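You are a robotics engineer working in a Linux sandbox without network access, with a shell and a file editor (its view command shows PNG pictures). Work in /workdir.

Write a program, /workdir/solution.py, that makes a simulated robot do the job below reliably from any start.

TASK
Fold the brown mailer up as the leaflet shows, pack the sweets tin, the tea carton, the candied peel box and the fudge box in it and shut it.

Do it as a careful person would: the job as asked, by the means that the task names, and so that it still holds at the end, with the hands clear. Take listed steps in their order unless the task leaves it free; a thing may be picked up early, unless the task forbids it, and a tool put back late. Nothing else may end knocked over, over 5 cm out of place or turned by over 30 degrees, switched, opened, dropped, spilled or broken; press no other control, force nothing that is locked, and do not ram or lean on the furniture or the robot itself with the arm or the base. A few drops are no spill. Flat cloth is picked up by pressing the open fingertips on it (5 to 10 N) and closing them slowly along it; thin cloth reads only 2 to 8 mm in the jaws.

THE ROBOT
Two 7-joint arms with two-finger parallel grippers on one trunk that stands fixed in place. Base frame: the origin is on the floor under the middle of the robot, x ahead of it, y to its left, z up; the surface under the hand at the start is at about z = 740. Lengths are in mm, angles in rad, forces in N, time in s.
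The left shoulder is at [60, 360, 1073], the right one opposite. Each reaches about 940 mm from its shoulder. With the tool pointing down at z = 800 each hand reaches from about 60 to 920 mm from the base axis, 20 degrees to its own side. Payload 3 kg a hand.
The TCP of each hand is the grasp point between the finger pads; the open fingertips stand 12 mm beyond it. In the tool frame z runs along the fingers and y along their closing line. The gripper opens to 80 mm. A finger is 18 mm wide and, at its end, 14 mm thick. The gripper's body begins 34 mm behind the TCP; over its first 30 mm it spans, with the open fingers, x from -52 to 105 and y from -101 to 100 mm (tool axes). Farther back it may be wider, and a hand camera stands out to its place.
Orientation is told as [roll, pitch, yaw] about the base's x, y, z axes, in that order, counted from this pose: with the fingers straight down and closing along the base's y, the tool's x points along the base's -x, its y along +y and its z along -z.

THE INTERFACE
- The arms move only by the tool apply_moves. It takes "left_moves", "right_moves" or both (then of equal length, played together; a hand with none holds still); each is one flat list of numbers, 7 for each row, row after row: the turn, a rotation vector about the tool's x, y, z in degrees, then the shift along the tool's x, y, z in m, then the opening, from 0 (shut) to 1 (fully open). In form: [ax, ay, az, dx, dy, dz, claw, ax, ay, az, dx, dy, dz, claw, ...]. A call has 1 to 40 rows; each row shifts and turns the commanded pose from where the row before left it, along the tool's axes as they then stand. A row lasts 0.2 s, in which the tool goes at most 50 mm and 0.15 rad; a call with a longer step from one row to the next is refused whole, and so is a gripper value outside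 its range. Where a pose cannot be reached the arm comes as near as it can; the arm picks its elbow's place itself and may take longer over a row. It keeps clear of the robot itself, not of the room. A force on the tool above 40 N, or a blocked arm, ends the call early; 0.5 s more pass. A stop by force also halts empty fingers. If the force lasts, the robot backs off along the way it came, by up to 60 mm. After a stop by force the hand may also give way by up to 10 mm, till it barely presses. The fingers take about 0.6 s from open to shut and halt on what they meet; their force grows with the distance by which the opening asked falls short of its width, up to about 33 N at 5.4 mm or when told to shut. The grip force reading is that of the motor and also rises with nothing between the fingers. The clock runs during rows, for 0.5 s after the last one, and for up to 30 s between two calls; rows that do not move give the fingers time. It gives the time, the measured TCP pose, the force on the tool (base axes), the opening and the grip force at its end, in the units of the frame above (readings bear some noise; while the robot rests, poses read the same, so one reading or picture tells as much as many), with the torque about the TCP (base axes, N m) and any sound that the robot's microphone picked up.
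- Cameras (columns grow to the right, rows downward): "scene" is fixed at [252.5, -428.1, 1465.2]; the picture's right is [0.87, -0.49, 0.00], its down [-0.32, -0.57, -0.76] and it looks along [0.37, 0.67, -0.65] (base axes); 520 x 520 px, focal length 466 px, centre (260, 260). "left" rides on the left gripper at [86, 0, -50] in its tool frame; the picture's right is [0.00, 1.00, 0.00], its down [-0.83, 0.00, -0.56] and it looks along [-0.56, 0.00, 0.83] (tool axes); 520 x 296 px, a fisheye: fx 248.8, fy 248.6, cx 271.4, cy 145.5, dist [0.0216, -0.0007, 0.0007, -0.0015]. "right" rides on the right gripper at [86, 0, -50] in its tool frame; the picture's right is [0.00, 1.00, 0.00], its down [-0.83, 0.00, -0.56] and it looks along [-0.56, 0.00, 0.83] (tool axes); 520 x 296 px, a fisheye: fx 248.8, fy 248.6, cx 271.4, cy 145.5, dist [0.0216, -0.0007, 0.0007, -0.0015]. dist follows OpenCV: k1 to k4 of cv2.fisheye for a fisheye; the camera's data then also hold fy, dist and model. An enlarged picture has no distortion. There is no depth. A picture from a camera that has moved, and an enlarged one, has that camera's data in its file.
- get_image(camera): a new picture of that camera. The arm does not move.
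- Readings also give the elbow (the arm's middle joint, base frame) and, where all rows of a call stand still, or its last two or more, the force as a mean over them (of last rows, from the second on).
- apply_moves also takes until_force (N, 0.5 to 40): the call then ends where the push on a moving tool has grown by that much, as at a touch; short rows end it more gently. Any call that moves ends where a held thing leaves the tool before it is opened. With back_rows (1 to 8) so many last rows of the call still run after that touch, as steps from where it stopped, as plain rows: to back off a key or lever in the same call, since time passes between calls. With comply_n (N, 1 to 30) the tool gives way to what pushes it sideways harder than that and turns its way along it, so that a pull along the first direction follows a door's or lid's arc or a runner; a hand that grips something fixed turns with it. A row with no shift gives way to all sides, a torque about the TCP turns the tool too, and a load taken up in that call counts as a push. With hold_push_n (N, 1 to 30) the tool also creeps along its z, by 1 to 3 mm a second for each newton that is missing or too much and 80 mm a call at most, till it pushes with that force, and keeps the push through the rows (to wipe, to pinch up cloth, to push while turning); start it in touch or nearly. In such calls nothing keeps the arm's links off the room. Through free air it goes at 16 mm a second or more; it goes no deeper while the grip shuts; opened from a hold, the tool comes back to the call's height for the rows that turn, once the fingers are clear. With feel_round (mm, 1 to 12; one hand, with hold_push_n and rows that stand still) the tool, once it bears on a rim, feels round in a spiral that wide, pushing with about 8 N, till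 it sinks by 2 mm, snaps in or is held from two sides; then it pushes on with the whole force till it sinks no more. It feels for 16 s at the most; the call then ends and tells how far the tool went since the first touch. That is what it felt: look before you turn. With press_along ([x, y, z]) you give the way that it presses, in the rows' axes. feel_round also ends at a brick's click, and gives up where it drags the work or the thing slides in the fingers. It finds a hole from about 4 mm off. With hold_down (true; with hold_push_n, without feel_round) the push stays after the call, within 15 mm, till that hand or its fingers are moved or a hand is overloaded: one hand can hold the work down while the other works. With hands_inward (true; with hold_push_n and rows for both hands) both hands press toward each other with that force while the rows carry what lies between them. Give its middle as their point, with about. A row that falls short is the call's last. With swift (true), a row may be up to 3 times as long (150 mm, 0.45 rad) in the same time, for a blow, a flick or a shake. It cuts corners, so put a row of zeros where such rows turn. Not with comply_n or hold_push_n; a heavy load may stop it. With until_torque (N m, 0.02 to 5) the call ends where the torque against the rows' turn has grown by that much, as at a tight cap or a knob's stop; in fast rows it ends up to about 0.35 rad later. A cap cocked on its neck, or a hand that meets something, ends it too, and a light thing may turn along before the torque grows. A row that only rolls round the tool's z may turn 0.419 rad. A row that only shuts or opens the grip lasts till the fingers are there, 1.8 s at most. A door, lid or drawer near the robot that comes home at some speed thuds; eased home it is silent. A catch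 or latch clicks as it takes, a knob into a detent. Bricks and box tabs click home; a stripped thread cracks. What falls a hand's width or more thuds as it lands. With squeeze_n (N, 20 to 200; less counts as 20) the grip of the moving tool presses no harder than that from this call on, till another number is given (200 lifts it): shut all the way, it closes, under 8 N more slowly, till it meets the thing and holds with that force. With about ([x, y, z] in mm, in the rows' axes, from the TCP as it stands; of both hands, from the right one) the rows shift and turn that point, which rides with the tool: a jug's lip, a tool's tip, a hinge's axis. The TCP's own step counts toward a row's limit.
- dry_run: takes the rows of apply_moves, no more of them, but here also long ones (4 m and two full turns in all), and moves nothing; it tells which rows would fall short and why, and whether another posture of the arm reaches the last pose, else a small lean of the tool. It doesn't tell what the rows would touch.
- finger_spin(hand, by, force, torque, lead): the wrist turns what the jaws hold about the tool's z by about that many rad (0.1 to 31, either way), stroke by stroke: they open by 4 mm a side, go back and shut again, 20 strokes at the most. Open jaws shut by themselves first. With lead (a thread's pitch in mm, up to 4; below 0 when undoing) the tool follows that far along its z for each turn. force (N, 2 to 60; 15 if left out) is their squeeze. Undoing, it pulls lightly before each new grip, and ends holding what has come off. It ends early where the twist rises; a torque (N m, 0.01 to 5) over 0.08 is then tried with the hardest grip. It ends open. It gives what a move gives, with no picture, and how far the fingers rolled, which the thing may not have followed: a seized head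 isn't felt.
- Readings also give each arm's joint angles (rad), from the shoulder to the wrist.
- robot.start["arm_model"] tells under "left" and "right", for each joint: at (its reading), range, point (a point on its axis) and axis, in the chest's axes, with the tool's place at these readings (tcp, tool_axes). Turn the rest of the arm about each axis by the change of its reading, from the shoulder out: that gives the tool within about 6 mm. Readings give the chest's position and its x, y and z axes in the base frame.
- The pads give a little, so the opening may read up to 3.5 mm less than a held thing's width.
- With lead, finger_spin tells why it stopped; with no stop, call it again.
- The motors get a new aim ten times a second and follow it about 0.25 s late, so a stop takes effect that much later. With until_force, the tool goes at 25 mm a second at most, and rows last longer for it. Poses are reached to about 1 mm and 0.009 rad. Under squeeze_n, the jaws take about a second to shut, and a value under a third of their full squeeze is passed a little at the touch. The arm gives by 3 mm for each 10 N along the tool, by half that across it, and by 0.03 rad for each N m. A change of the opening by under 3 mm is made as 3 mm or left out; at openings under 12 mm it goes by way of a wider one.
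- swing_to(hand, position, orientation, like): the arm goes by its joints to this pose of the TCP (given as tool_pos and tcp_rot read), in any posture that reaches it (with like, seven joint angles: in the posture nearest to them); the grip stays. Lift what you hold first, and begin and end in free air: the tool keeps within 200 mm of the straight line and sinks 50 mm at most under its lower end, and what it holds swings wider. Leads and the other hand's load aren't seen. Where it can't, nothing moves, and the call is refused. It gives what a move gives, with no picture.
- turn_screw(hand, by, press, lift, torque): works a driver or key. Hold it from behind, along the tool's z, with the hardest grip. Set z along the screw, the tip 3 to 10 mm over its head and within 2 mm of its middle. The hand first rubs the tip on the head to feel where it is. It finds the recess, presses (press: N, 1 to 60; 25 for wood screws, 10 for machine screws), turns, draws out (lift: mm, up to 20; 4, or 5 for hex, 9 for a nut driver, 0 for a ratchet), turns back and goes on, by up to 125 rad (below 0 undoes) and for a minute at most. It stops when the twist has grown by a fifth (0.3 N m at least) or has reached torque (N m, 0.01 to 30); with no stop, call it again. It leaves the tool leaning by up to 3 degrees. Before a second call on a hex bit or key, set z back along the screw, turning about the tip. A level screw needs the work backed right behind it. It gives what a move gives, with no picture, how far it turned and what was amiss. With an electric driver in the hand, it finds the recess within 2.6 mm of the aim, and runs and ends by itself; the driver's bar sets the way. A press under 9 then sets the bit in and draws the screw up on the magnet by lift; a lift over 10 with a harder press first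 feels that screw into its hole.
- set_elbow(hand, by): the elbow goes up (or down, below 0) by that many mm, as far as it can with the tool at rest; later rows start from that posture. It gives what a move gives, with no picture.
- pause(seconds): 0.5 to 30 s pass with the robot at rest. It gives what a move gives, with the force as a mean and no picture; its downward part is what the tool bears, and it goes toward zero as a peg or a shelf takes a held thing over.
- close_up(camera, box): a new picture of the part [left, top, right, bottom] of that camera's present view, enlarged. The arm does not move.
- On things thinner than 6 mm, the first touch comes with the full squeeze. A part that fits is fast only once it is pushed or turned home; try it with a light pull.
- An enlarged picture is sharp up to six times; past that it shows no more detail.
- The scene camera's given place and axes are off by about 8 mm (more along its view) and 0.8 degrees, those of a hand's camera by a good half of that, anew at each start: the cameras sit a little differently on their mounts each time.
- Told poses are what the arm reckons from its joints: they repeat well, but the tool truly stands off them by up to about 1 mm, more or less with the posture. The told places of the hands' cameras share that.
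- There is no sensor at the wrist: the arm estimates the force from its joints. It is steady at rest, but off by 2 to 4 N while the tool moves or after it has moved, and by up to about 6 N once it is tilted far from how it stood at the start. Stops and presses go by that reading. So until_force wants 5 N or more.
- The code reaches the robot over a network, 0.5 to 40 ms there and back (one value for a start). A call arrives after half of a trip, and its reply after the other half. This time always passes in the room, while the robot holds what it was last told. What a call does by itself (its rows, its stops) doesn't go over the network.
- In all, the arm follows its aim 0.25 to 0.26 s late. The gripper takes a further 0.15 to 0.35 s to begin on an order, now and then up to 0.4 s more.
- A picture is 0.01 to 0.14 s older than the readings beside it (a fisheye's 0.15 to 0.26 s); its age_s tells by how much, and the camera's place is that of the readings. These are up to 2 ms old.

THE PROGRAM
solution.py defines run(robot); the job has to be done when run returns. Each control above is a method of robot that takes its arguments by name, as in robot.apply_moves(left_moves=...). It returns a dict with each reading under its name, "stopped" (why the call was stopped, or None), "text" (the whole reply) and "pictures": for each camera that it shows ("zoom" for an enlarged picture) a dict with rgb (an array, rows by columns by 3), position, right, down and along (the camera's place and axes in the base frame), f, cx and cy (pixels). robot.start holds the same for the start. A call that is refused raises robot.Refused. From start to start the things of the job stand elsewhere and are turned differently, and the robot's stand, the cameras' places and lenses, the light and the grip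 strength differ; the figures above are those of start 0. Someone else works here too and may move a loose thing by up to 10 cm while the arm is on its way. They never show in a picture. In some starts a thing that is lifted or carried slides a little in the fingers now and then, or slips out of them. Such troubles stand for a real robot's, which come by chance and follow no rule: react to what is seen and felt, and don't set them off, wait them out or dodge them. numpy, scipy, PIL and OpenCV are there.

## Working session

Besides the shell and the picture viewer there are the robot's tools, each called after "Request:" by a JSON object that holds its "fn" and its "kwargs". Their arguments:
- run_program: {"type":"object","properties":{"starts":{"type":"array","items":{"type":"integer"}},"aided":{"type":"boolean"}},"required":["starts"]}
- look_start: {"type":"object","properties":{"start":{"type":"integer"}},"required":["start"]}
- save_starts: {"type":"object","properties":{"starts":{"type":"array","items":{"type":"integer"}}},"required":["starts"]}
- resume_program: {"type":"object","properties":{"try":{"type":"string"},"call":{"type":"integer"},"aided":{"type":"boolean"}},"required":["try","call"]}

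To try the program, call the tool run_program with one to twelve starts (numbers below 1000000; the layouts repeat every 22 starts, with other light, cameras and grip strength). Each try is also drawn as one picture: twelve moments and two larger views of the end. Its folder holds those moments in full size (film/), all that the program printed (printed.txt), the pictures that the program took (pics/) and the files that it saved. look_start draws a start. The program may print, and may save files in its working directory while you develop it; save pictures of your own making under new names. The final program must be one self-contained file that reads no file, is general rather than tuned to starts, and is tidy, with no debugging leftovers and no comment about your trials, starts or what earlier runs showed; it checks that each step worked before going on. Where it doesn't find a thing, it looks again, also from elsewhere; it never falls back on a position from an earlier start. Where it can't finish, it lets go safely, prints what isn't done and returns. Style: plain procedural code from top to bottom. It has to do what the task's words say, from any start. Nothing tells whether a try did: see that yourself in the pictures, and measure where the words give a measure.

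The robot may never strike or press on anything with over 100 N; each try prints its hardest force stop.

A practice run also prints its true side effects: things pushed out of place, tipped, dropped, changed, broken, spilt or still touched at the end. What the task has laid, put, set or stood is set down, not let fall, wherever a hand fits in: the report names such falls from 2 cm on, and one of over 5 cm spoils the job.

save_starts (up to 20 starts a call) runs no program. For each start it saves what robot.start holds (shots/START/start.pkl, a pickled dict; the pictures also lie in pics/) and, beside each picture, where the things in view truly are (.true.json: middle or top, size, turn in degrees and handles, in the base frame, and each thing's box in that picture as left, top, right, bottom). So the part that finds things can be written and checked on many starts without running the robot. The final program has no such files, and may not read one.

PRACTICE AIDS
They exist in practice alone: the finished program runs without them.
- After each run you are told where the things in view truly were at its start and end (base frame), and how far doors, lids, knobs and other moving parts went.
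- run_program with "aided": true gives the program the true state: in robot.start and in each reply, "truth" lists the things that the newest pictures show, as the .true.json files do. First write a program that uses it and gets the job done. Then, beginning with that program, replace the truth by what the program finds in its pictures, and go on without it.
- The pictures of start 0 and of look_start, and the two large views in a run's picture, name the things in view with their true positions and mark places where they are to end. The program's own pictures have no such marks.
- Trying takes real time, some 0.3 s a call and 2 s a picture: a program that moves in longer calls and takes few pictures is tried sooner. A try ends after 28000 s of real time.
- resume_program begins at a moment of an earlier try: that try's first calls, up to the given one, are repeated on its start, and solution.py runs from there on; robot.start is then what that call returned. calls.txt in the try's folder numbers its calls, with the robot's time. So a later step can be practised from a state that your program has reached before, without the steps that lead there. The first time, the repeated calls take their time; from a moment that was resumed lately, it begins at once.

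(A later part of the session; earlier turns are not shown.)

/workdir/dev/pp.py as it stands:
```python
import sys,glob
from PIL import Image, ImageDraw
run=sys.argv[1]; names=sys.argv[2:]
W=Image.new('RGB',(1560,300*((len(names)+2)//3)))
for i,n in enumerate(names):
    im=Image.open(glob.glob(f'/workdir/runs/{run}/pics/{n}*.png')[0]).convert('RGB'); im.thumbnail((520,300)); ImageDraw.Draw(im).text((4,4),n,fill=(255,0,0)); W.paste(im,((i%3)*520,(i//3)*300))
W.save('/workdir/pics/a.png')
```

View /workdir/pics/b.png

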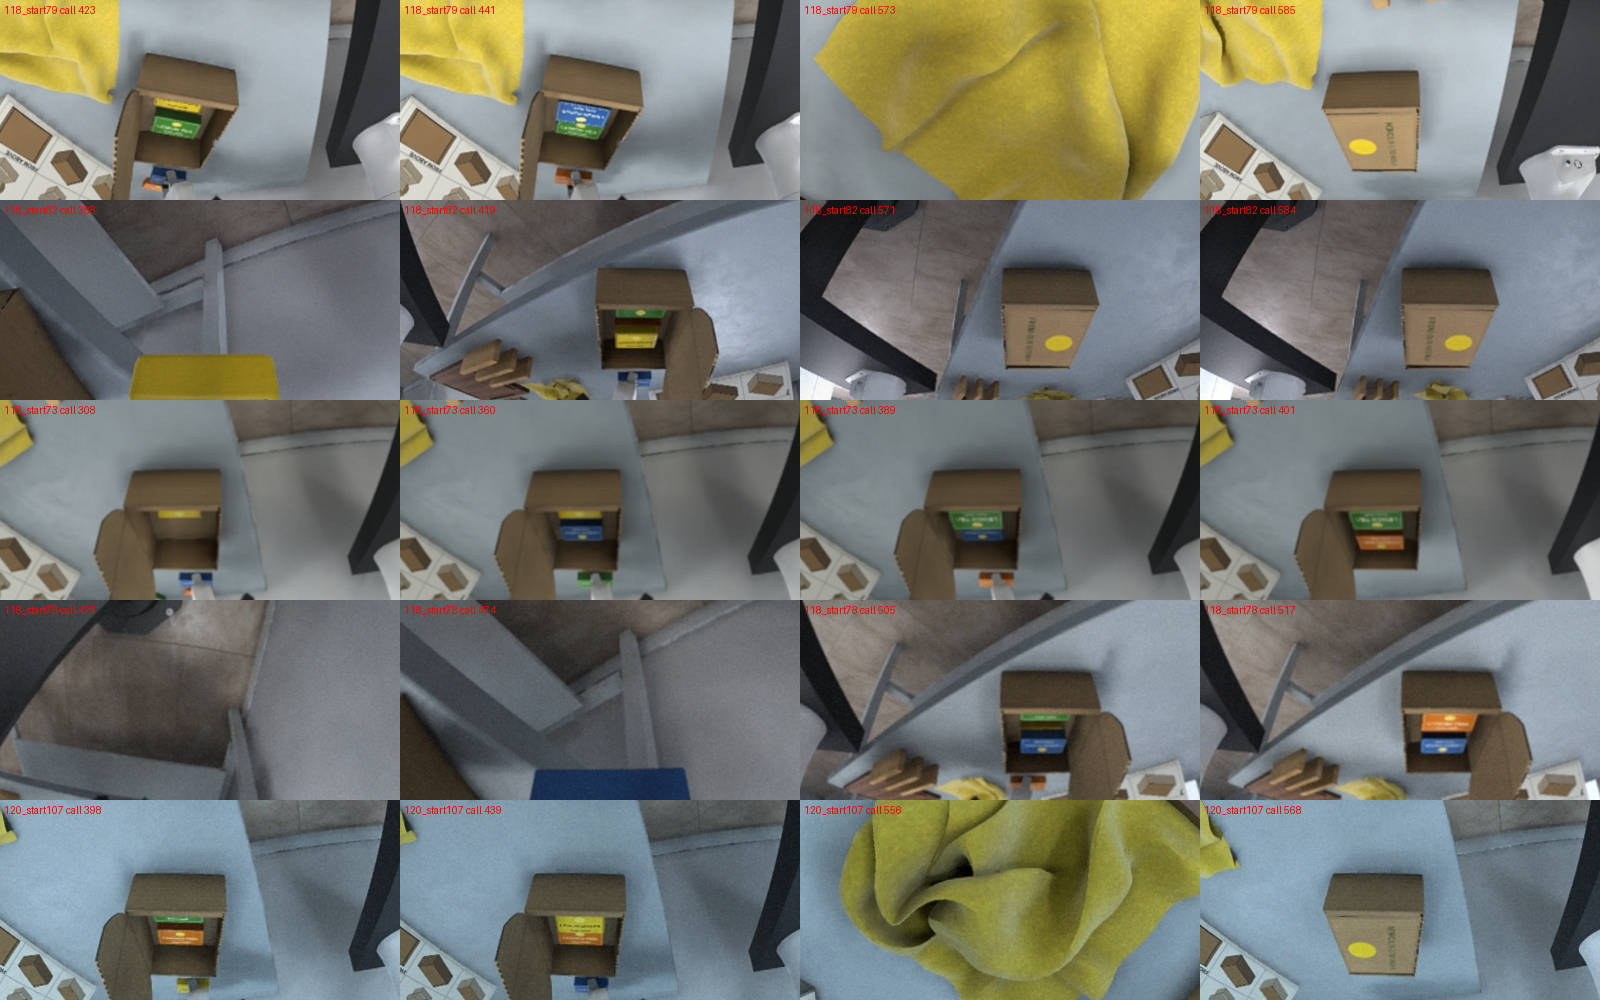

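View /workdir/pics/a.png

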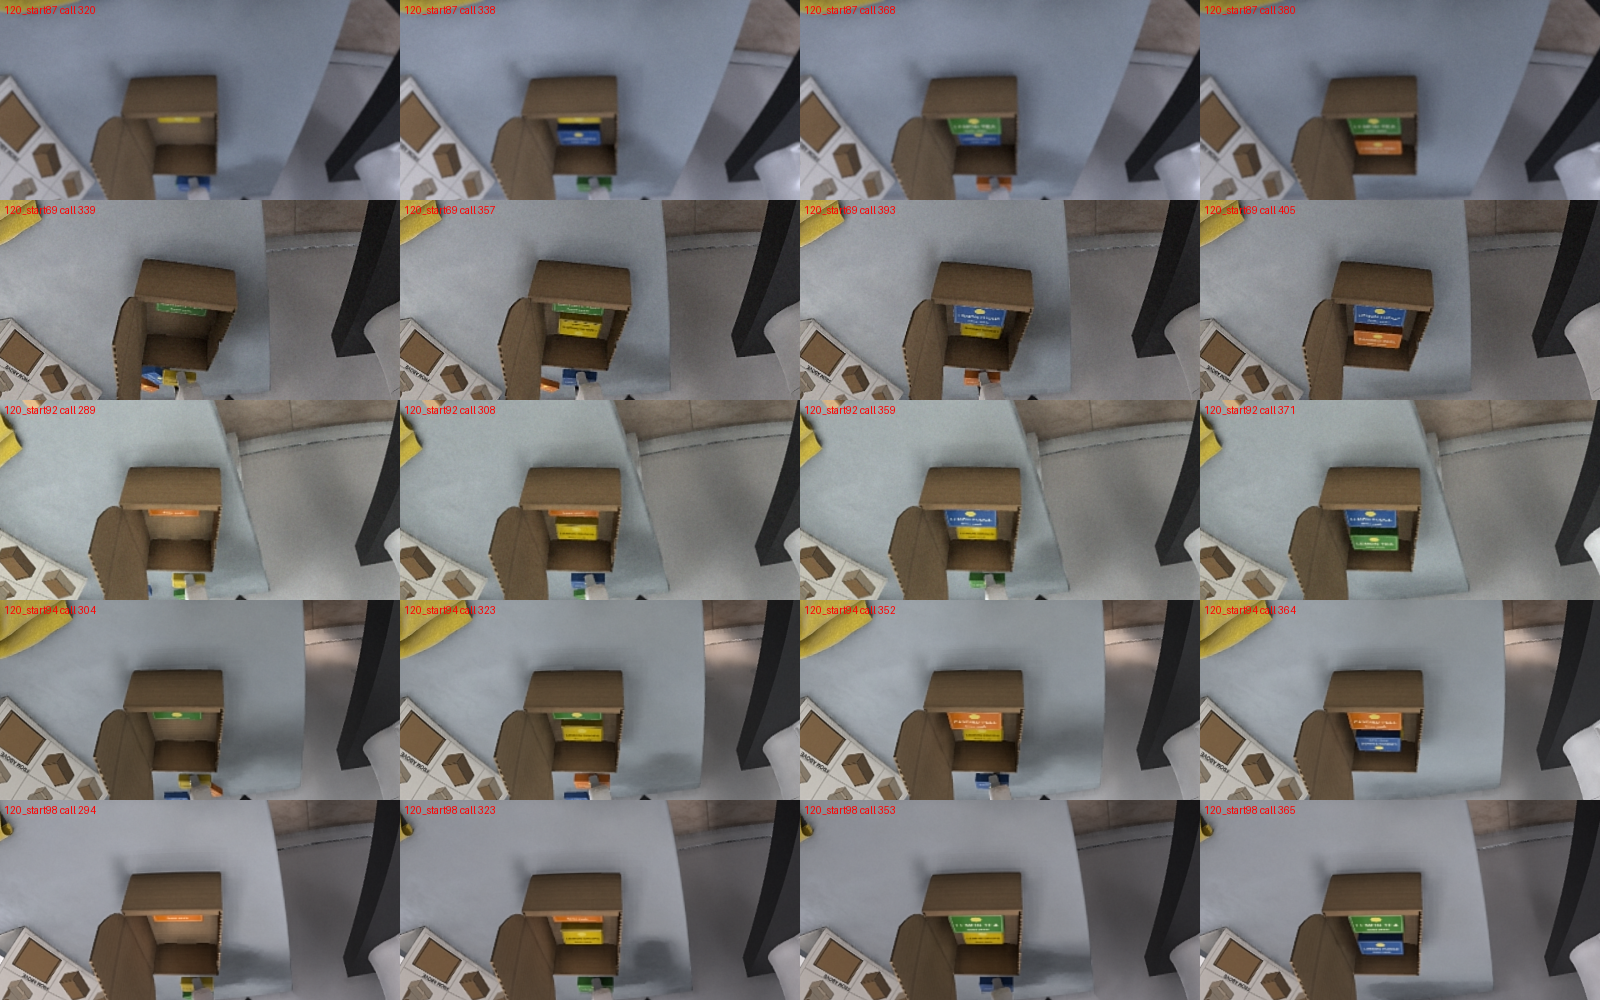

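```bash
cd /workdir && cat > dev/seq.py <<'E'
import sys,glob,os
run=sys.argv[1]; a,b=int(sys.argv[2]),int(sys.argv[3])
calls=[l.split() for l in open(f'runs/{run}/calls.txt')]
pics=sorted([os.path.basename(p)[:-4] for p in glob.glob(f'runs/{run}/pics/*.png') if not os.path.basename(p).startswith('000')], key=lambda p:int(p.split('_')[0]))
k=0;t=0;out=''
for c in calls:
    im=c[3] in('get_image','close_up')
    if a<=int(c[0])<=b:
        out+= f' <{pics[k]}>' + (f'\n{c[0]}@{c[1]}:' if c[3]=='close_up' else '') if im else f' {c[3][0].upper() if c[3][0]!="a" else ""}{float(c[1])-t:.1f}'
    k+=im; t=float(c[1])
print(out)
E
python3 dev/seq.py 120_start107 200 470; echo; python3 dev/seq.py 120_start92 170 380; echo;  python3 dev/seq.py 120_start69 0 300
```

```text
 S1.6 1.5 P1.0 <237_left> <238_right> <239_zoom>
205@337.1: S6.2 P1.0 <242_left> <243_right> 1.2 1.3 S2.2 1.0 1.3 4.2 P4.5 2.7 S2.5 1.9 1.2 4.1 P4.5 2.3 1.1 S1.9 S2.7 2.1 P1.0 <266_left> <267_right> <268_zoom>
231@388.2: S7.5 1.5 P1.0 <272_left> <273_right> 1.0 2.1 1.5 S3.0 1.7 1.0 1.5 P1.5 1.1 S2.7 1.2 1.3 0.9 2.1 2.5 2.4 1.3 1.7 2.0 4.1 2.7 2.3 1.3 S3.7 1.5 S1.9 1.5 P1.1 <304_left> <305_right> <306_zoom>
267@450.9: S2.8 1.3 P1.1 <311_left> <312_right> 1.1 1.9 1.1 S2.9 1.7 1.3 1.3 0.9 2.1 2.6 2.8 1.3 1.8 1.5 1.3 1.4 1.2 S3.8 1.4 S1.4 1.7 P1.0 <336_left> <337_right> <338_zoom>
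297@493.6: S4.8 1.4 P1.0 <342_left> <343_right> 1.1 2.1 1.1 S3.8 1.8 3.7 2.1 2.5 1.9 4.3 2.9 2.5 1.3 S3.6 1.7 S1.5 1.5 P1.0 <364_left> <365_right> <366_zoom>
323@541.3: S2.6 S2.0 1.3 P1.0 <371_left> 1.6 S1.9 S5.6 P1.1 <376_left> 3.5 1.5 1.8 3.8 P1.1 <383_left> <384_right> 2.3 3.3 1.5 1.2 1.3 1.5 S1.7 S1.9 S2.4 1.9 P1.0 <396_left> 3.5 1.5 1.9 4.1 P1.0 <403_left> <404_right> 1.8 3.4 1.7 1.6 1.4 1.3 S1.3 1.3 S2.9 1.3 P1.0 <416_left> 3.5 1.5 2.2 1.4 1.3 S2.0 1.5 S1.0 P1.0 <427_left> <428_right> <429_zoom>
383@636.6: S3.7 P1.0 <432_left> S1.9 1.2 S2.4 1.3 P1.0 <438_left> 3.4 1.6 1.9 1.7 P1.0 <444_left> <445_right> 2.2 2.5 1.8 1.1 1.3 1.8 S1.2 1.1 S3.2 1.3 P1.1 <458_left> 3.5 1.5 1.3 1.4 1.4 1.3 S2.0 2.1 S0.9 P1.0 <469_left> <470_right> <471_zoom>
424@694.0: S3.7 P1.1 <475_left> S6.4 1.8 S3.0 1.1 P1.0 <481_left> 3.5 1.5 1.9 3.0 P1.1 <487_left> <488_right> 2.1 2.6 1.7 1.3 1.3 1.4 S0.8 S2.7 1.3 P1.0 <500_left> <501_right> <502_zoom>
453@739.4: S2.5 1.3 P1.0 <506_left> <507_right> 1.3 1.7 0.7 S2.4 1.3 1.1 4.2 1.7 P4.5 2.5 1.2 2.5

 P4.5 1.9 S2.6 1.5 1.1 4.1 P4.6 2.1 1.1 S1.9 S2.7 1.3 P1.0 <216_left> <217_right> <218_zoom>
185@305.9: S6.9 1.4 P1.1 <223_left> <224_right> 1.1 2.1 1.5 S3.1 1.5 0.9 1.5 P1.6 1.1 S1.9 1.2 1.3 0.9 2.1 2.6 2.8 1.3 2.3 1.9 4.1 2.7 2.2 1.3 S3.7 1.7 S2.0 1.3 P1.0 <256_left> <257_right> <258_zoom>
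221@368.1: S2.7 1.1 P1.0 <262_left> <263_right> 1.0 2.1 1.0 S3.7 1.9 0.9 1.5 P1.5 1.2 S2.2 1.1 1.4 0.9 2.3 2.5 2.4 1.3 1.7 2.0 4.1 2.2 1.3 1.7 1.4 1.3 S3.5 1.9 S1.6 1.7 P1.0 <296_left> <297_right> <298_zoom>
259@427.4: S2.6 S6.1 1.3 P1.1 <304_left> 3.5 1.5 2.0 4.2 P1.0 <310_left> <311_right> 2.4 3.3 1.5 1.1 1.3 1.6 S1.7 1.3 S4.3 1.3 P1.0 <324_left> 3.5 1.5 2.1 4.9 P1.0 <330_left> <331_right> 1.8 3.4 1.5 1.1 1.4 1.3 S1.6 1.1 S2.1 1.3 P1.0 <344_left> 3.5 1.5 2.0 2.6 P1.0 <351_left> <352_right> 2.3 2.5 2.0 1.4 1.3 1.8 S3.1 1.3 S3.2 1.7 P1.0 <364_left> 3.4 1.7 2.2 1.7 1.3 S1.2 S3.1 1.5 P1.0 <375_left> 1.4 S5.6 S3.1 1.7 P1.1 <381_left> 3.4 1.7 2.2 1.7 1.1 1.3 S5.6 S3.0 1.5 P1.0 <393_left> 1.4 S5.6 S1.1 P1.0 <398_left> 3.4 1.6 1.8 2.2 P1.0 <405_left> <406_right> 1.8 2.6 1.7 1.3 1.3 1.4 S0.9 S3.8 1.3 P1.0 <417_left> <418_right> <419_zoom>
373@623.6: S2.3 1.3 P1.1 <423_left> <424_right> 1.2 1.8

 S1.8 0.9 S1.5 0.9 P1.0 <007_left> <008_right> S3.0 S3.1 P1.0 <013_left> <014_right> <015_zoom>
13@13.3: S6.1 1.5 S4.0 2.1 P1.0 <023_left> <024_right> 1.4 1.7 1.9 2.9 1.1 1.1 1.2 S3.6 1.5 S1.7 1.5 P1.0 <041_left> <042_right> <043_zoom>
35@48.7: S3.7 P1.1 <046_left> <047_right> 1.2 1.3 2.0 S1.0 S2.7 P1.1 <056_left> <057_right> <058_zoom>
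48@62.8: S8.5 1.7 S4.2 1.8 P1.0 <066_left> <067_right> 1.5 1.7 1.3 1.3 S5.0 1.9 S2.9 1.9 P1.0 <080_left> <081_right> <082_zoom>
67@98.6: S3.6 P1.0 <086_left> <087_right> 1.3 1.3 1.2 S3.2 2.6 1.1 1.5 3.3 1.7 5.1 1.1 P4.5 2.5 1.1 1.1 S3.9 S1.8 1.7 S2.6 P1.0 <113_left> <114_right> <115_zoom>
94@146.9: S6.6 P1.0 <119_left> <120_right> 1.2 1.3 S1.9 1.3 1.1 1.6 2.9 P3.5 2.7 1.9 1.1 S2.3 2.3 S2.1 P1.0 <139_left> <140_right> <141_zoom>
116@182.9: S3.5 P1.0 <144_left> <145_right> 1.3 1.3 S4.6 1.9 1.3 6.3 3.9 0.9 P4.5 3.4 1.1 1.1 S1.8 S4.7 1.5 P1.0 <165_left> <166_right> <167_zoom>
139@228.1: S10.0 S2.3 1.3 P1.0 <173_left> <174_right> 1.3 1.3 1.9 1.9 S2.1 1.4 S1.8 1.5 P1.0 <185_left> <186_right> <187_zoom>
157@256.9: S2.4 P1.0 <190_left> <191_right> 1.3 1.3 S1.9 1.0 1.3 4.1 P4.5 1.9 S3.4 1.9 1.1 4.1 P4.6 2.1 1.1 S1.9 1.5 S2.3 1.3 P1.0 <215_left> <216_right> <217_zoom>
184@304.0: S6.7 P1.0 <221_left> <222_right> 1.4 1.3 S2.8 0.9 1.4 4.8 P4.5 1.9 1.4 S2.1 1.7 1.1 4.1 P4.6 2.2 1.1 S1.9 S3.0 2.1 P1.0 <245_left> <246_right> <247_zoom>
211@357.2: S6.7 1.1 P1.0 <251_left> <252_right> 1.1 1.9 1.6 S2.8 1.9 0.9 1.5 P1.5 1.9 S3.2 1.3 2.1 0.9 2.1 2.5 2.8 1.3 1.7 1.9 4.2 3.5 2.5 2.0 S3.2 1.7 S1.6 1.3 P1.0 <284_left> <285_right> <286_zoom>
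247@422.0: S3.5 1.8 P1.0 <290_left> <291_right> 1.0 2.0 0.9 S3.6 1.9 1.1 1.3 1.0 2.1 2.5 2.3 1.3 1.7 1.9 4.1 2.9 2.3 1.3 S4.1 1.7 S1.5 1.3 P1.0 <317_left> <318_right> <319_zoom>
278@473.2: S3.0 S1.9 1.3 P1.0 <324_left> 3.5 1.5 1.8 1.2 1.7 1.3 S2.0 1.4 S0.9 P1.0 <336_left> <337_right> <338_zoom>
296@496.8: S3.4 P1.0 <341_left> S1.9
```

```bash
cd /workdir && python3 dev/pp.py 120_start107 501 502 336 337 338; cp pics/a.png pics/b.png; python3 dev/pp.py 120_start69 056 057 066 067 080 081; cp pics/a.png pics/c.png;  python3 dev/pp.py 120_start92 364 375 381 393 398 419; cat src/f_plan.py
```

```text
# ---------------------------------------------------------------- where the mailer should lie

def spot(state):
    return np.array([state['x'], state['y'], state['yaw']])


def put(state, where):
    return {**state, **dict(zip(('x', 'y', 'yaw'), where))}


def at_spots(spots, points):
    """Points of the mailer's frame in the base frame, for each of many spots (x, y, yaw)."""
    (c, s), (x, y, z) = cs(spots[..., 2:]), np.asarray(points, float).T
    return np.stack([spots[..., :1] + c * x - s * y, spots[..., 1:2] + s * x + c * y, TABLE + z + 0 * c], -1)


def glide(start, end, count):
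    """Spots on the way from one to another, with the middle of the blank going straight."""
    t = np.linspace(0, 1, count + 1)[1:, None]
    start, end = start[..., None, :], end[..., None, :]
    spots = start + t * np.concatenate([(end - start)[..., :2], wrap((end - start)[..., 2:])], -1)
    first, middle, last = (at_spots(where, [(0, 60, 0)])[..., 0, :2] for where in (start, spots, end))
    spots[..., :2] += first + t * (last - first) - middle
    return spots


def outline(state):
    """Points along the edges of the mailer's pieces, in its own frame."""
    frames = pieces(put(state, (0, 0, 0)))
    return np.vstack([carry(T, SLABS[name].points[::4]) for name, T in frames.items()]) - (0, 0, TABLE)


def in_the_way(spots, card, edge):
    """A cost for card that runs into other things, and for a base that is not this far from the table's edge."""
    points = at_spots(spots, card)
    fixed = np.maximum(0, 1 - room_gap(points, ('wall', 'tall', 'low', 'cloth')) / 16) ** 2
    loose = np.maximum(0, 1 - room_gap(points, ('goods',)) / 12) ** 2
    base = seen_from(S.table, at_spots(spots, [(-93, -59, 0), (93, -59, 0), (93, 59, 0), (-93, 59, 0)]))[..., 0]
    return 2 * fixed.sum(-1) + 0.5 * loose.sum(-1) + (np.maximum(0, edge - base.min(-1)) / 8) ** 2


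def brushing(spots, path, card=None):
    """A cost for a hand that comes close to other things on its path; to the mailer too, if its points are given."""
    lowest_first = sorted(path, key=lambda pose: pose.T[2, 3])
    balls = [hand_balls(T[:3, :3], np.maximum(T[:3, 3], (-np.inf, -np.inf, 14)), gap) for T, gap in lowest_first]
    middles, radii = (np.concatenate(part) for part in zip(*balls))
    kept = np.unique(np.round(np.c_[middles / 14, radii]), axis=0, return_index=True)[1]
    points, radii = at_spots(spots, middles[kept]), radii[kept]
    gap = np.minimum(room_gap(points, ('wall', 'tall')) - 18, room_gap(points, ('cloth', 'goods')) - 6)
    if card:
        gap = np.minimum(gap, card.query(points, distance_upper_bound=80)[0] - 22)
    toppling = np.maximum(0, radii + 8 - room_gap(points, ('low',))).max(-1)
    return (np.maximum(0, radii - gap).max(-1) / 8) ** 2 + (toppling / 3) ** 2


def unsupported(spots, path):
    """A cost for open fingertips that would press on card where it juts over the table's edge."""
    pressing = [backed(pose, -12).T[:3, 3] for pose in path if pose.gap == 80 and pose.T[2, 3] < 20]
    inside = seen_from(S.table, at_spots(spots, pressing))[..., 0].min(-1) if pressing else np.inf
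    return (np.maximum(0, 12 - inside) / 5) ** 2


def stretching(spots, hand, path):
    """A quick guess at the strain of a path, by how far it takes the wrist from the shoulder."""
    wrists = at_spots(spots, [backed(pose, 210).T[:3, 3] for pose in path]) - S.arms[hand].point[1]
    far = np.linalg.norm(wrists, axis=-1)
    return (np.maximum(0, np.maximum(far - 730, 330 - far)).max(-1) / 20) ** 2


def effort(strokes, state, limit=np.inf):
    """How hard strokes are on a mailer in this state. The sum is broken off at the limit."""
    total = 0
    for hand, path in legs(strokes).values():
        if total < limit:
            total += brushing(spot(state), path) + unsupported(spot(state), path) + ease(hand, path, state, False)
    return total


def rough_effort(step, state, spots):
    """A quick guess at how hard a step is at each of many spots."""
    return np.min([sum(brushing(spots, path) + unsupported(spots, path) + stretching(spots, hand, path)
                       for hand, path in legs(step.strokes(first, state)).values()) for first in step.hands], 0)


def easiest_way(step, state, limit=np.inf):
    """The least effort with which a step can be done, and the hand for it."""
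    best, chosen = limit, step.hands[-1]
    for hand in step.hands:
        cost = 6 * S.mishaps.count((step.name, hand))
        cost += effort(step.strokes(hand, state), state, best - cost) if best > 0.3 else np.inf
        if cost < best:
            best, chosen = cost, hand
    return best, chosen


def outlook(number):
    """The steps after this one, each with the state that it will meet."""
    states = accumulate(STEPS[number:], lambda state, step: after(step, state), initial=S.mailer)
    return list(zip(STEPS[number:], states))[1:]


def best_spot(spots, costs, step, edge, later=()):
    """Of spots with their own costs, the one at which a step is easiest. Later steps count a little."""
    costs = costs + in_the_way(spots, outline(S.mailer), edge)
    rough = costs + rough_effort(step, S.mailer, spots)
    for ahead, state in later:
        kept = np.argsort(rough)[:400]
        spots, costs, rough = spots[kept], costs[kept], rough[kept]
        rough += 0.2 * np.minimum(5, in_the_way(spots, outline(state), edge) + rough_effort(ahead, state, spots))
    best, chosen = np.inf, spots[np.argmin(rough)]
    for tried in range(24):
        i = np.argmin(rough)
        if rough[i] > best - 0.3 or (tried >= 8 and best < 6):
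            break
        total = costs[i] + easiest_way(step, put(S.mailer, spots[i]), best - costs[i])[0]
        for ahead, state in later:
            if total < best:
                total += 0.2 * easiest_way(ahead, put(state, spots[i]), 5)[0]
        if total < best - 0.01:
            best, chosen = total, spots[i]
        rough[np.linalg.norm((spots - spots[i]) / (35, 35, 9), axis=1) < 1] = np.inf
    return chosen, best


def awkward(spots):
    """A mild cost for spots that are not in front of the robot, with the lid away from it."""
    bearing = np.degrees(np.arctan2(spots[:, 1], spots[:, 0]))
    return ((np.hypot(spots[:, 0], spots[:, 1]) - 500) / 120) ** 2 + (wrap(spots[:, 2] + 90 - 0.4 * bearing) / 30) ** 2


def spot_at_edge():
    """A spot where the front wall juts over the table's edge, so that a finger can get under it."""
    v, yaw = (values.ravel() for values in np.meshgrid(np.arange(-400, 600, 12), np.arange(-130, -49, 4)))
    c, s = cs(yaw)
    spots = carry(S.table, np.c_[-120.5 * s - 38 * np.abs(c) - 35, v, 0 * v])
    spots[:, 2] = yaw + heading(S.table)
    change = spots - spot(S.mailer)
    far = np.linalg.norm(change[:, :2], axis=1) / 300 + np.abs(wrap(change[:, 2])) / 90
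    return best_spot(spots, 0.3 * awkward(spots) + far + (c / 0.25) ** 2, STEPS[0], -30)


def spot_for(number):
    """A spot to which the mailer can be slid, and that suits this step and, if possible, the later ones."""
    spots = spot(S.mailer) + np.mgrid[-320:321:20, -320:321:20, -72:73:8].reshape(3, -1).T
    spots = spots[awkward(spots) < 4]
    spots = spots[in_the_way(spots, outline(S.mailer), 12) < 6]
    way = in_the_way(glide(spot(S.mailer), spots, 6)[:, :5], outline(S.mailer)[::2], -30).max(1)
    grip_ease = np.min([stretching(spots, hand, [slide_grip(hand)]) for hand in HANDS], 0)
    return best_spot(spots, 0.5 * awkward(spots) + way + grip_ease, STEPS[number], 12, outlook(number))


def overhang():
    """How far the flat front wall juts over the table's edge, at the least, where a finger would lift it."""
    return -seen_from(S.table, carry(place(), [(-38, -120.5, 0), (38, -120.5, 0)]))[:, 0].max()


def way_to(goal_spot):
    """Spots by which the flat blank gets to the goal with the least contact with other things."""
    start, card, random = spot(S.mailer), outline(S.mailer)[::2], np.random.default_rng(0)
    best = glide(start, goal_spot, 3)[:2]
    for spread in (1, 0.7, 0.45, 0.3, 0.15):
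        vias = best + spread * random.normal(size=(250, 2, 3)) * (60, 60, 20)
        vias[0] = best
        stops = np.concatenate([np.tile(start, (250, 1, 1)), vias, np.tile(goal_spot, (250, 1, 1))], 1)
        ways = glide(stops[:, :-1], stops[:, 1:], 6)
        change = np.diff(stops, axis=1)
        lengths = np.linalg.norm(np.dstack([change[..., :2], 3.5 * wrap(change[..., 2])]), axis=2)
        pick = np.argmin((lengths * (1 + in_the_way(ways, card, -25).mean(2))).sum(1))
        best = vias[pick]
    return np.vstack([glide(a, b, 1 + int(length / 20)) for a, b, length in
                      zip(stops[pick], stops[pick, 1:], lengths[pick])])


def in_corner(corner, side, facing, out=0, z=0):
    """A shut finger in a corner of the blank's outline, or so far out of it."""
    (x, y), (c, s) = CORNERS[corner][0], cs(CORNERS[corner][1])
    return tips(side * (x + out * c), y + out * s, z, facing * side * 90)


def carry_strokes(fingers, spots):
    """Two shut fingers enclose the flat blank by corners of its outline and shove it along."""
    def both(step, T, *offsets, feels=False):
        return Stroke({hand: [moved(at, in_corner(*finger, *offset)) for at in T for offset in offsets]
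                       for hand, finger in fingers.items()}, step, feels=feels)

    frames = [within(flat(*where)) for where in spots]
    return [*(reach(hand, in_corner(*finger, 16, 50)) for hand, finger in fingers.items()),
            both(15, [np.eye(4)], (14, 10), (14, 3)), both(0.7, [np.eye(4)], (14, -1), feels=True),
            both(4, [np.eye(4)], (14, 0), (14, 0), (14, 0), (0, 0)), both(12, frames, (0, 0)),
            both(6, frames[-1:], (5, 0), (7, 10)), both(30, frames[-1:], (7, 70))]


def shove(spots):
    """The strokes that take the blank farthest along these spots with one setting of the fingers, and its way."""
    spots = np.vstack([spot(S.mailer), spots])
    options = []
    for corners, side, facings in product(CORNER_PAIRS, (1, -1), ((1, 1), (1, -1), (-1, 1))):
        fingers = {hand: (corner, side * SIDE[hand], facing) for hand, corner, facing in zip(HANDS, corners, facings)}
        poses = {hand: in_corner(*finger) for hand, finger in fingers.items()}
        left, right = points = [at_spots(spots, [pose.T[:3, 3]])[:, 0] for pose in poses.values()]
        cost = sum(brushing(spots, [pose]) + stretching(spots, hand, [pose]) for hand, pose in poses.items())
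        cost += np.interp(left[:, 1] - right[:, 1], (-300, -130, 30, 100, 140), (60, 7, 6, 1, 0))
        cost += (np.maximum(0, -6 - seen_from(S.table, points)[..., 0].min(0)) / 5) ** 2 + (min(facings) < 0) / 2
        worst = np.maximum.accumulate(cost)
        options += [(worst[n] + 6 * (1 - n / (len(spots) - 1)) + 2 * (n < len(spots) - 1), n, fingers)
                    for n in range(len(spots) - 1, 0, -3)]
    best, chosen = 25, None
    for cost, n, fingers in sorted(options, key=lambda option: option[0])[:60]:
        if cost < best - 0.3:
            strokes = carry_strokes(fingers, spots[1:n + 1])
            cost += effort(strokes, S.mailer, best - cost)
            if cost < best:
                best, chosen = cost, (strokes, spots[:n + 1])
    if not chosen:
        raise Trouble('the fingers cannot get at the blank')
    return chosen


def relocate(strokes, way):
    """Plays strokes that move the mailer along a way, and sees how far it got."""
    try:
        play(strokes, company=False)
    except Trouble as trouble:
        print(f'While moving the mailer: {trouble}.')
        back_off()
    return inspect([put(S.mailer, way[i]) for i in (-1, 0, len(way) // 2)])


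def bring_to_edge():
    """Shoves the flat blank to where its front wall can be lifted."""
    target = None
    for _ in range(6):
        if 22 < overhang() < 52 and easiest_way(STEPS[0], S.mailer)[0] < (3 if target is None else 8):
            return
        if target is None:
            target = spot_at_edge()[0]
        relocate(*shove(way_to(target)))
    raise Trouble("the blank does not get to the table's edge")


def make_room(number):
    """Slides the mailer if this step would be hard to do where it lies."""
    for _ in range(3):
        cost = easiest_way(STEPS[number], S.mailer)[0] + in_the_way(spot(S.mailer), outline(S.mailer), 8)
        target, better = spot_for(number) if cost > 2.5 else (None, np.inf)
        if not better < cost + 2:
            return
        way = np.vstack([spot(S.mailer), glide(spot(S.mailer), target, 6)])
        strokes = min((slide_strokes(hand, way) for hand in HANDS), key=lambda strokes: effort(strokes, S.mailer))
        make_way(*legs(strokes)[0])
        relocate(strokes, way)
        if np.linalg.norm((spot(S.mailer) - target) / (20, 20, 8)) < 1:
            return
```

View /workdir/pics/b.png

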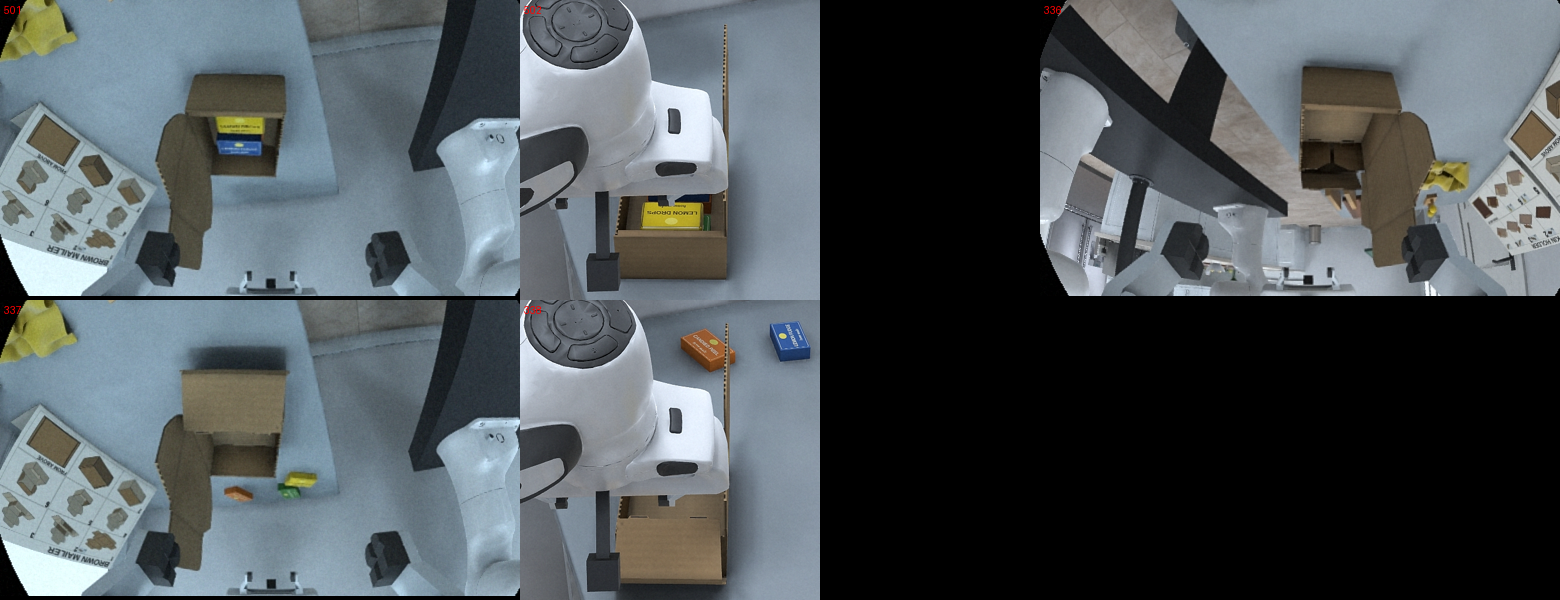

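View /workdir/pics/c.png

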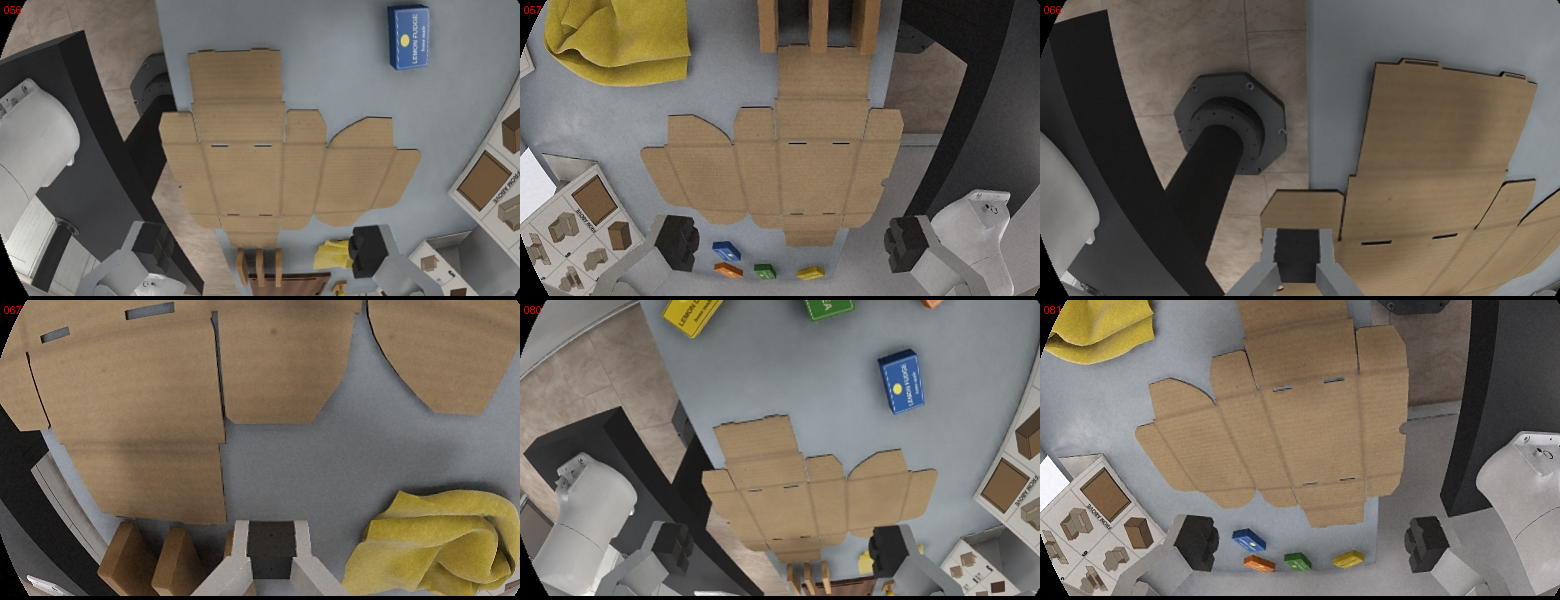

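View /workdir/pics/a.png

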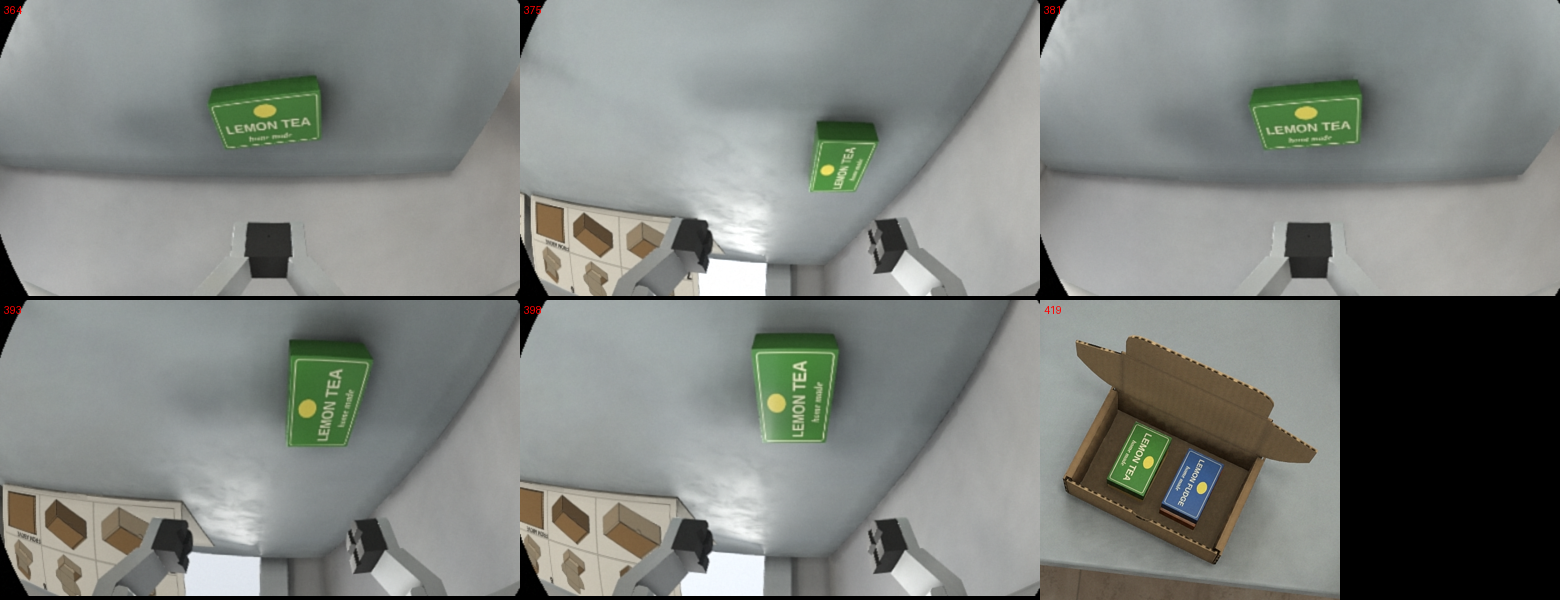

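```bash
cd /workdir && cat dev/fake.py; cat src/g_look.py
```

```text
"""Offline stand-in: kinematics only; the pictures of the survey are real, later looks are believed."""
import sys; args=sys.argv[1:]; sys.argv=sys.argv[:1]; __name__='x'
exec(open('/workdir/dev/p2.py').read())
class Fake:
    class Refused(Exception): pass
    def __init__(s,start): s.start=start; s.r={k:v for k,v in start.items()}; s.n=0; s.t=0; s.worst={}; s.T={}
    def set(s,h,T,q):
        q,shape,e=follow(h,np.array([q]),T,4); s.T[h]=T
        s.r[h+'_joint angles']=q[0].tolist(); s.r[h+'_tool_pos']=(T[:3,3] if e[0]<0.005 else shape.tcp[0]).tolist(); s.r[h+'_tcp_rot']=Rotation.from_matrix(T[:3,:3]@DOWN).as_euler('xyz').tolist()
    def watch(s):
        if 'wall' not in S.layers: return
        keep=S.reply; S.reply=s.r; (a,ra),(b,rb)=arm_now('left'),arm_now('right'); S.reply=keep
        for k,v in (('arms',(np.linalg.norm(a[:,None]-b,axis=2)-ra[:,None]-rb).min()),('wall',(room_gap(a,['wall'])-ra).min()),('low',min((room_gap(a,['low'])-ra).min(),(room_gap(b,['low'])-rb).min())+20+getattr(s,'sunk',0)),('tall',min((room_gap(a,['tall'])-ra).min(),(room_gap(b,['tall'])-rb).min()))):
            s.worst[k]=min(s.worst.get(k,999),round(v))
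    def out(s,**k): s.n+=1; s.r={**s.r,'stopped':None,'heard':'click click','clock':s.t,**k}; return s.r
    def apply_moves(s,until_force=None,**rows):
        rows={k[:-6]:np.reshape(v,(-1,7)) for k,v in rows.items()}; T={h:S.aim[h].copy() for h in rows}; s.r=dict(s.r)
        for i in range(len(next(iter(rows.values())))):
            for h,R in rows.items():
                r=R[i]; assert np.linalg.norm(r[3:6])<=0.0501 and np.linalg.norm(r[:3])<=8.6,r
                T[h]=T[h]@frame(Rotation.from_rotvec(r[:3],degrees=True).as_matrix(),r[3:6]*1000); s.set(h,T[h],s.r[h+'_joint angles']); s.sunk=max(0,754-min(t[2,3] for t in s.T.values())); s.r[h+'_opening']=80*r[6]
                if r[6]==0 and getattr(s,'width',0): s.r[h+'_opening']=s.width
            s.t+=0.2; s.watch()
        s.t+=0.6; return s.out()
    def swing_to(s,hand,position,orientation,like):
        s.r=dict(s.r); q0=np.array(s.r[hand+'_joint angles'])
        for q in np.linspace(q0,like,12): s.r[hand+'_joint angles']=q.tolist(); s.watch()
        s.set(hand,frame(Rotation.from_euler('xyz',orientation).as_matrix()@DOWN,position),like); s.t+=2.5; return s.out()
    def pause(s,seconds): s.t+=seconds+0.5; return s.out()
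    def get_image(s,camera): return dict(pictures={camera:s.start['pictures'][camera]})
    def close_up(s,camera,box): return dict(pictures={'zoom':s.start['pictures'][camera]})
_perform,_fold,_put_in,_relocate,_draw=perform,fold,put_in,relocate,draw_nearer
def perform(stroke): _perform(stroke._replace(holds=None))
_locate,_find=locate,find_goods
def fold(k):
    S.robot.worst={}; t=time.time(); print(f' {k}:',end=''); _fold(k); w=S.robot.worst
    print(' '.join(f'{a}={v-20*(a=="low")}' for a,v in w.items() if v<(32 if a=='low' else 10)),end=';',flush=True)
def relocate(st,way):
    v=_relocate(st,way); print(spot(S.mailer).round().astype(int).tolist(),end=''); return v
def put_in(name,hand,*a):
    S.robot.width=GOODS[name][0][1]-1.5; print(f' put {name[:3]} {hand[0]}',end='')
    try: _put_in(name,hand,*a)
    finally: S.robot.width=0
def draw_nearer(name,hand,*a): print(f' draw {name[:3]} {hand[0]}',spot(a[-1])[:2].round().astype(int).tolist(),end=''); _draw(name,hand,*a)
for i in map(int,args):
    locate,find_goods=_locate,_find
    run_=[r for r in sorted(os.listdir('/workdir/runs')) if int(r.split('start')[1])%22==i and int(r[:3])>=100 and os.path.exists(f'/workdir/runs/{r}/shots.pkl') and '] survey' in open(f'/workdir/runs/{r}/printed.txt').read()]; run_=run_[-1] if run_ else os.path.basename(sorted(glob.glob(f'/workdir/runs/07[2-9]_start{i}')+glob.glob(f'/workdir/runs/09[0-9]_start{i}')+glob.glob(f'/workdir/runs/085_start{i}'))[0]); d=load_run(run_)
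    V=views_of(d,d['shots'][:5]); robot=Fake(d['start']); cast=S.cast; begin(robot); S.cast=cast
    S.mailer=search(V[:3],'mailer',flat(0,0,0),((100,1050),(-750,750),6))[0][0]
    S.mailer=fit(V[:3], S.mailer, dict(x=30, y=30, yaw=10), (30, 20, 12, 6, 3), CAMERAS)[0]
    look_round(); S.mailer,q=fit(V,S.mailer,dict(x=10,y=10,yaw=3),(8,5,3,2,2),CAMERAS); S.table=find_table(V); map_room(V)
    def locate(views,guesses,creases=()): S.mailer=guesses[0]; return 0.7
    def find_goods(*a,**k): map_goods(); return True
    map_uncovered=lambda v: None; held_offset=lambda *a: 0
    print('START',i,end=''); t0=time.time()
    try:
        uncover(V)
        for k in range(len(STEPS)): fold(k)
    except Trouble as t: print('STOPPED',t)
    print(f' calls {robot.n} clock {robot.t:.0f} cpu {time.time()-t0:.0f}')


# ---------------------------------------------------------------- looking at the mailer

def lookout(hand):
    """A pose beside the mailer from which the hand's camera sees all of it."""
    side, yaw = SIDE[hand], S.mailer['yaw']
    if S.mailer.get('back wall', 0) < 30:
        middle, height, lean = 40, 220, 6
    else:
        middle, height, lean = (-50, 230, 26) if S.mailer.get(f'{hand} outer wall', 0) > 60 else (-40, 260, 12)
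    x, y, _ = carry(place(), (0, middle, 0))
    askew = wrap(yaw + 90 - 0.4 * np.degrees(np.arctan2(y, x)))
    view = flat(x, y, yaw - askew + np.clip(askew, -25, 25))
    return moved(within(view), tips(side * 220, 0, height, side * 90, 0, side * lean, 80))


def look_at_mailer():
    """Draws the hands aside, the one that is farther in last, and takes pictures."""
    order = sorted(HANDS, key=lambda hand: SIDE[hand] * here(hand).T[0, 3], reverse=True)
    return look_with_both({hand: lookout(hand) for hand in order}) + [take('scene', surface(S.mailer))]


def scan(views, state, crease, most):
    """The state with one crease at the angle that the pictures bear out best."""
    angles = np.append(np.arange(most, -48 if 'ear' in crease else -1, -3), state.get(crease, 0))
    scores = [support(views, {**state, crease: angle}, 4) for angle in angles]
    return {**state, crease: angles[np.argmax(scores + 5 * np.exp(-((angles - angles[-1]) / 15) ** 2))]}


def refine(views, state, creases):
    """Fits the mailer's place, the given creases with the ears that hang on them, and then all that is raised."""
    state = fit(views, state, dict(x=15, y=15, yaw=5), (16, 9, 5))[0]
    for name, (parent, *_) in PANELS.items():
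        if name in creases and name not in held_square(state):
            state = scan(views, state, name, creases[name][2])
        elif parent in creases and 'ear' in name and state[parent] > 30:
            state = scan(views, state, name, 30)
    raised = {name: 5 for name, (parent, *_) in PANELS.items() if (state.get(name) or state.get(parent, 0) > 30)
              and not name.endswith(('wall top', 'inner wall')) and name not in held_square(state)}
    return fit(views, state, dict(x=5, y=5, yaw=2, **raised), (7, 4, 2.5, 2))


def locate(views, guesses, creases=()):
    """Finds the mailer in the pictures, near one of the guesses or else where it has been pushed to."""
    def best(fits):
        return max(fits, key=lambda found: support(views, found[0]))

    found = best(refine(views, guess, creases) for guess in guesses)
    if found[1] < 0.5:
        shifts = product(guesses[:2], range(-100, 101, 50), range(-100, 101, 50), (-16, 0, 16))
        rough = best(fit(views, put(guess, spot(guess) + shift), dict(x=25, y=25, yaw=9), (30, 16, 8))
                     for guess, *shift in shifts)[0]
        found = best([found, refine(views, rough, creases)])
    S.mailer = found[0]
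    return found[1]


def confirm():
    """Makes sure that the mailer was not moved while the arm was on its way. It never objects twice in a row."""
    known, objected, S.objected = S.mailer, S.objected, False
    wait(0.5)
    locate([take(hand) for hand in HANDS], [known])
    found, S.mailer = S.mailer, known
    if not objected and np.linalg.norm((spot(found) - spot(known)) / (10, 10, 5)) > 1:
        S.objected = True
        raise Trouble('the mailer has been moved')


def inspect(guesses, creases=()):
    """Finds anew where the mailer and the goods lie, and how the creases stand. Gives the views."""
    S.mailer, *S.doubts = guesses
    views, S.doubts = look_at_mailer(), []
    if locate(views, guesses, creases) < 0.35:
        views += look_round()
        if locate(views, guesses, creases) < 0.25:
            raise Trouble('the mailer is not to be made out')
    if S.mailer.get('back wall', 0) < 60:
        for name in S.goods:
            find_goods(views, name, 110)
        map_uncovered(views)
    return views
```

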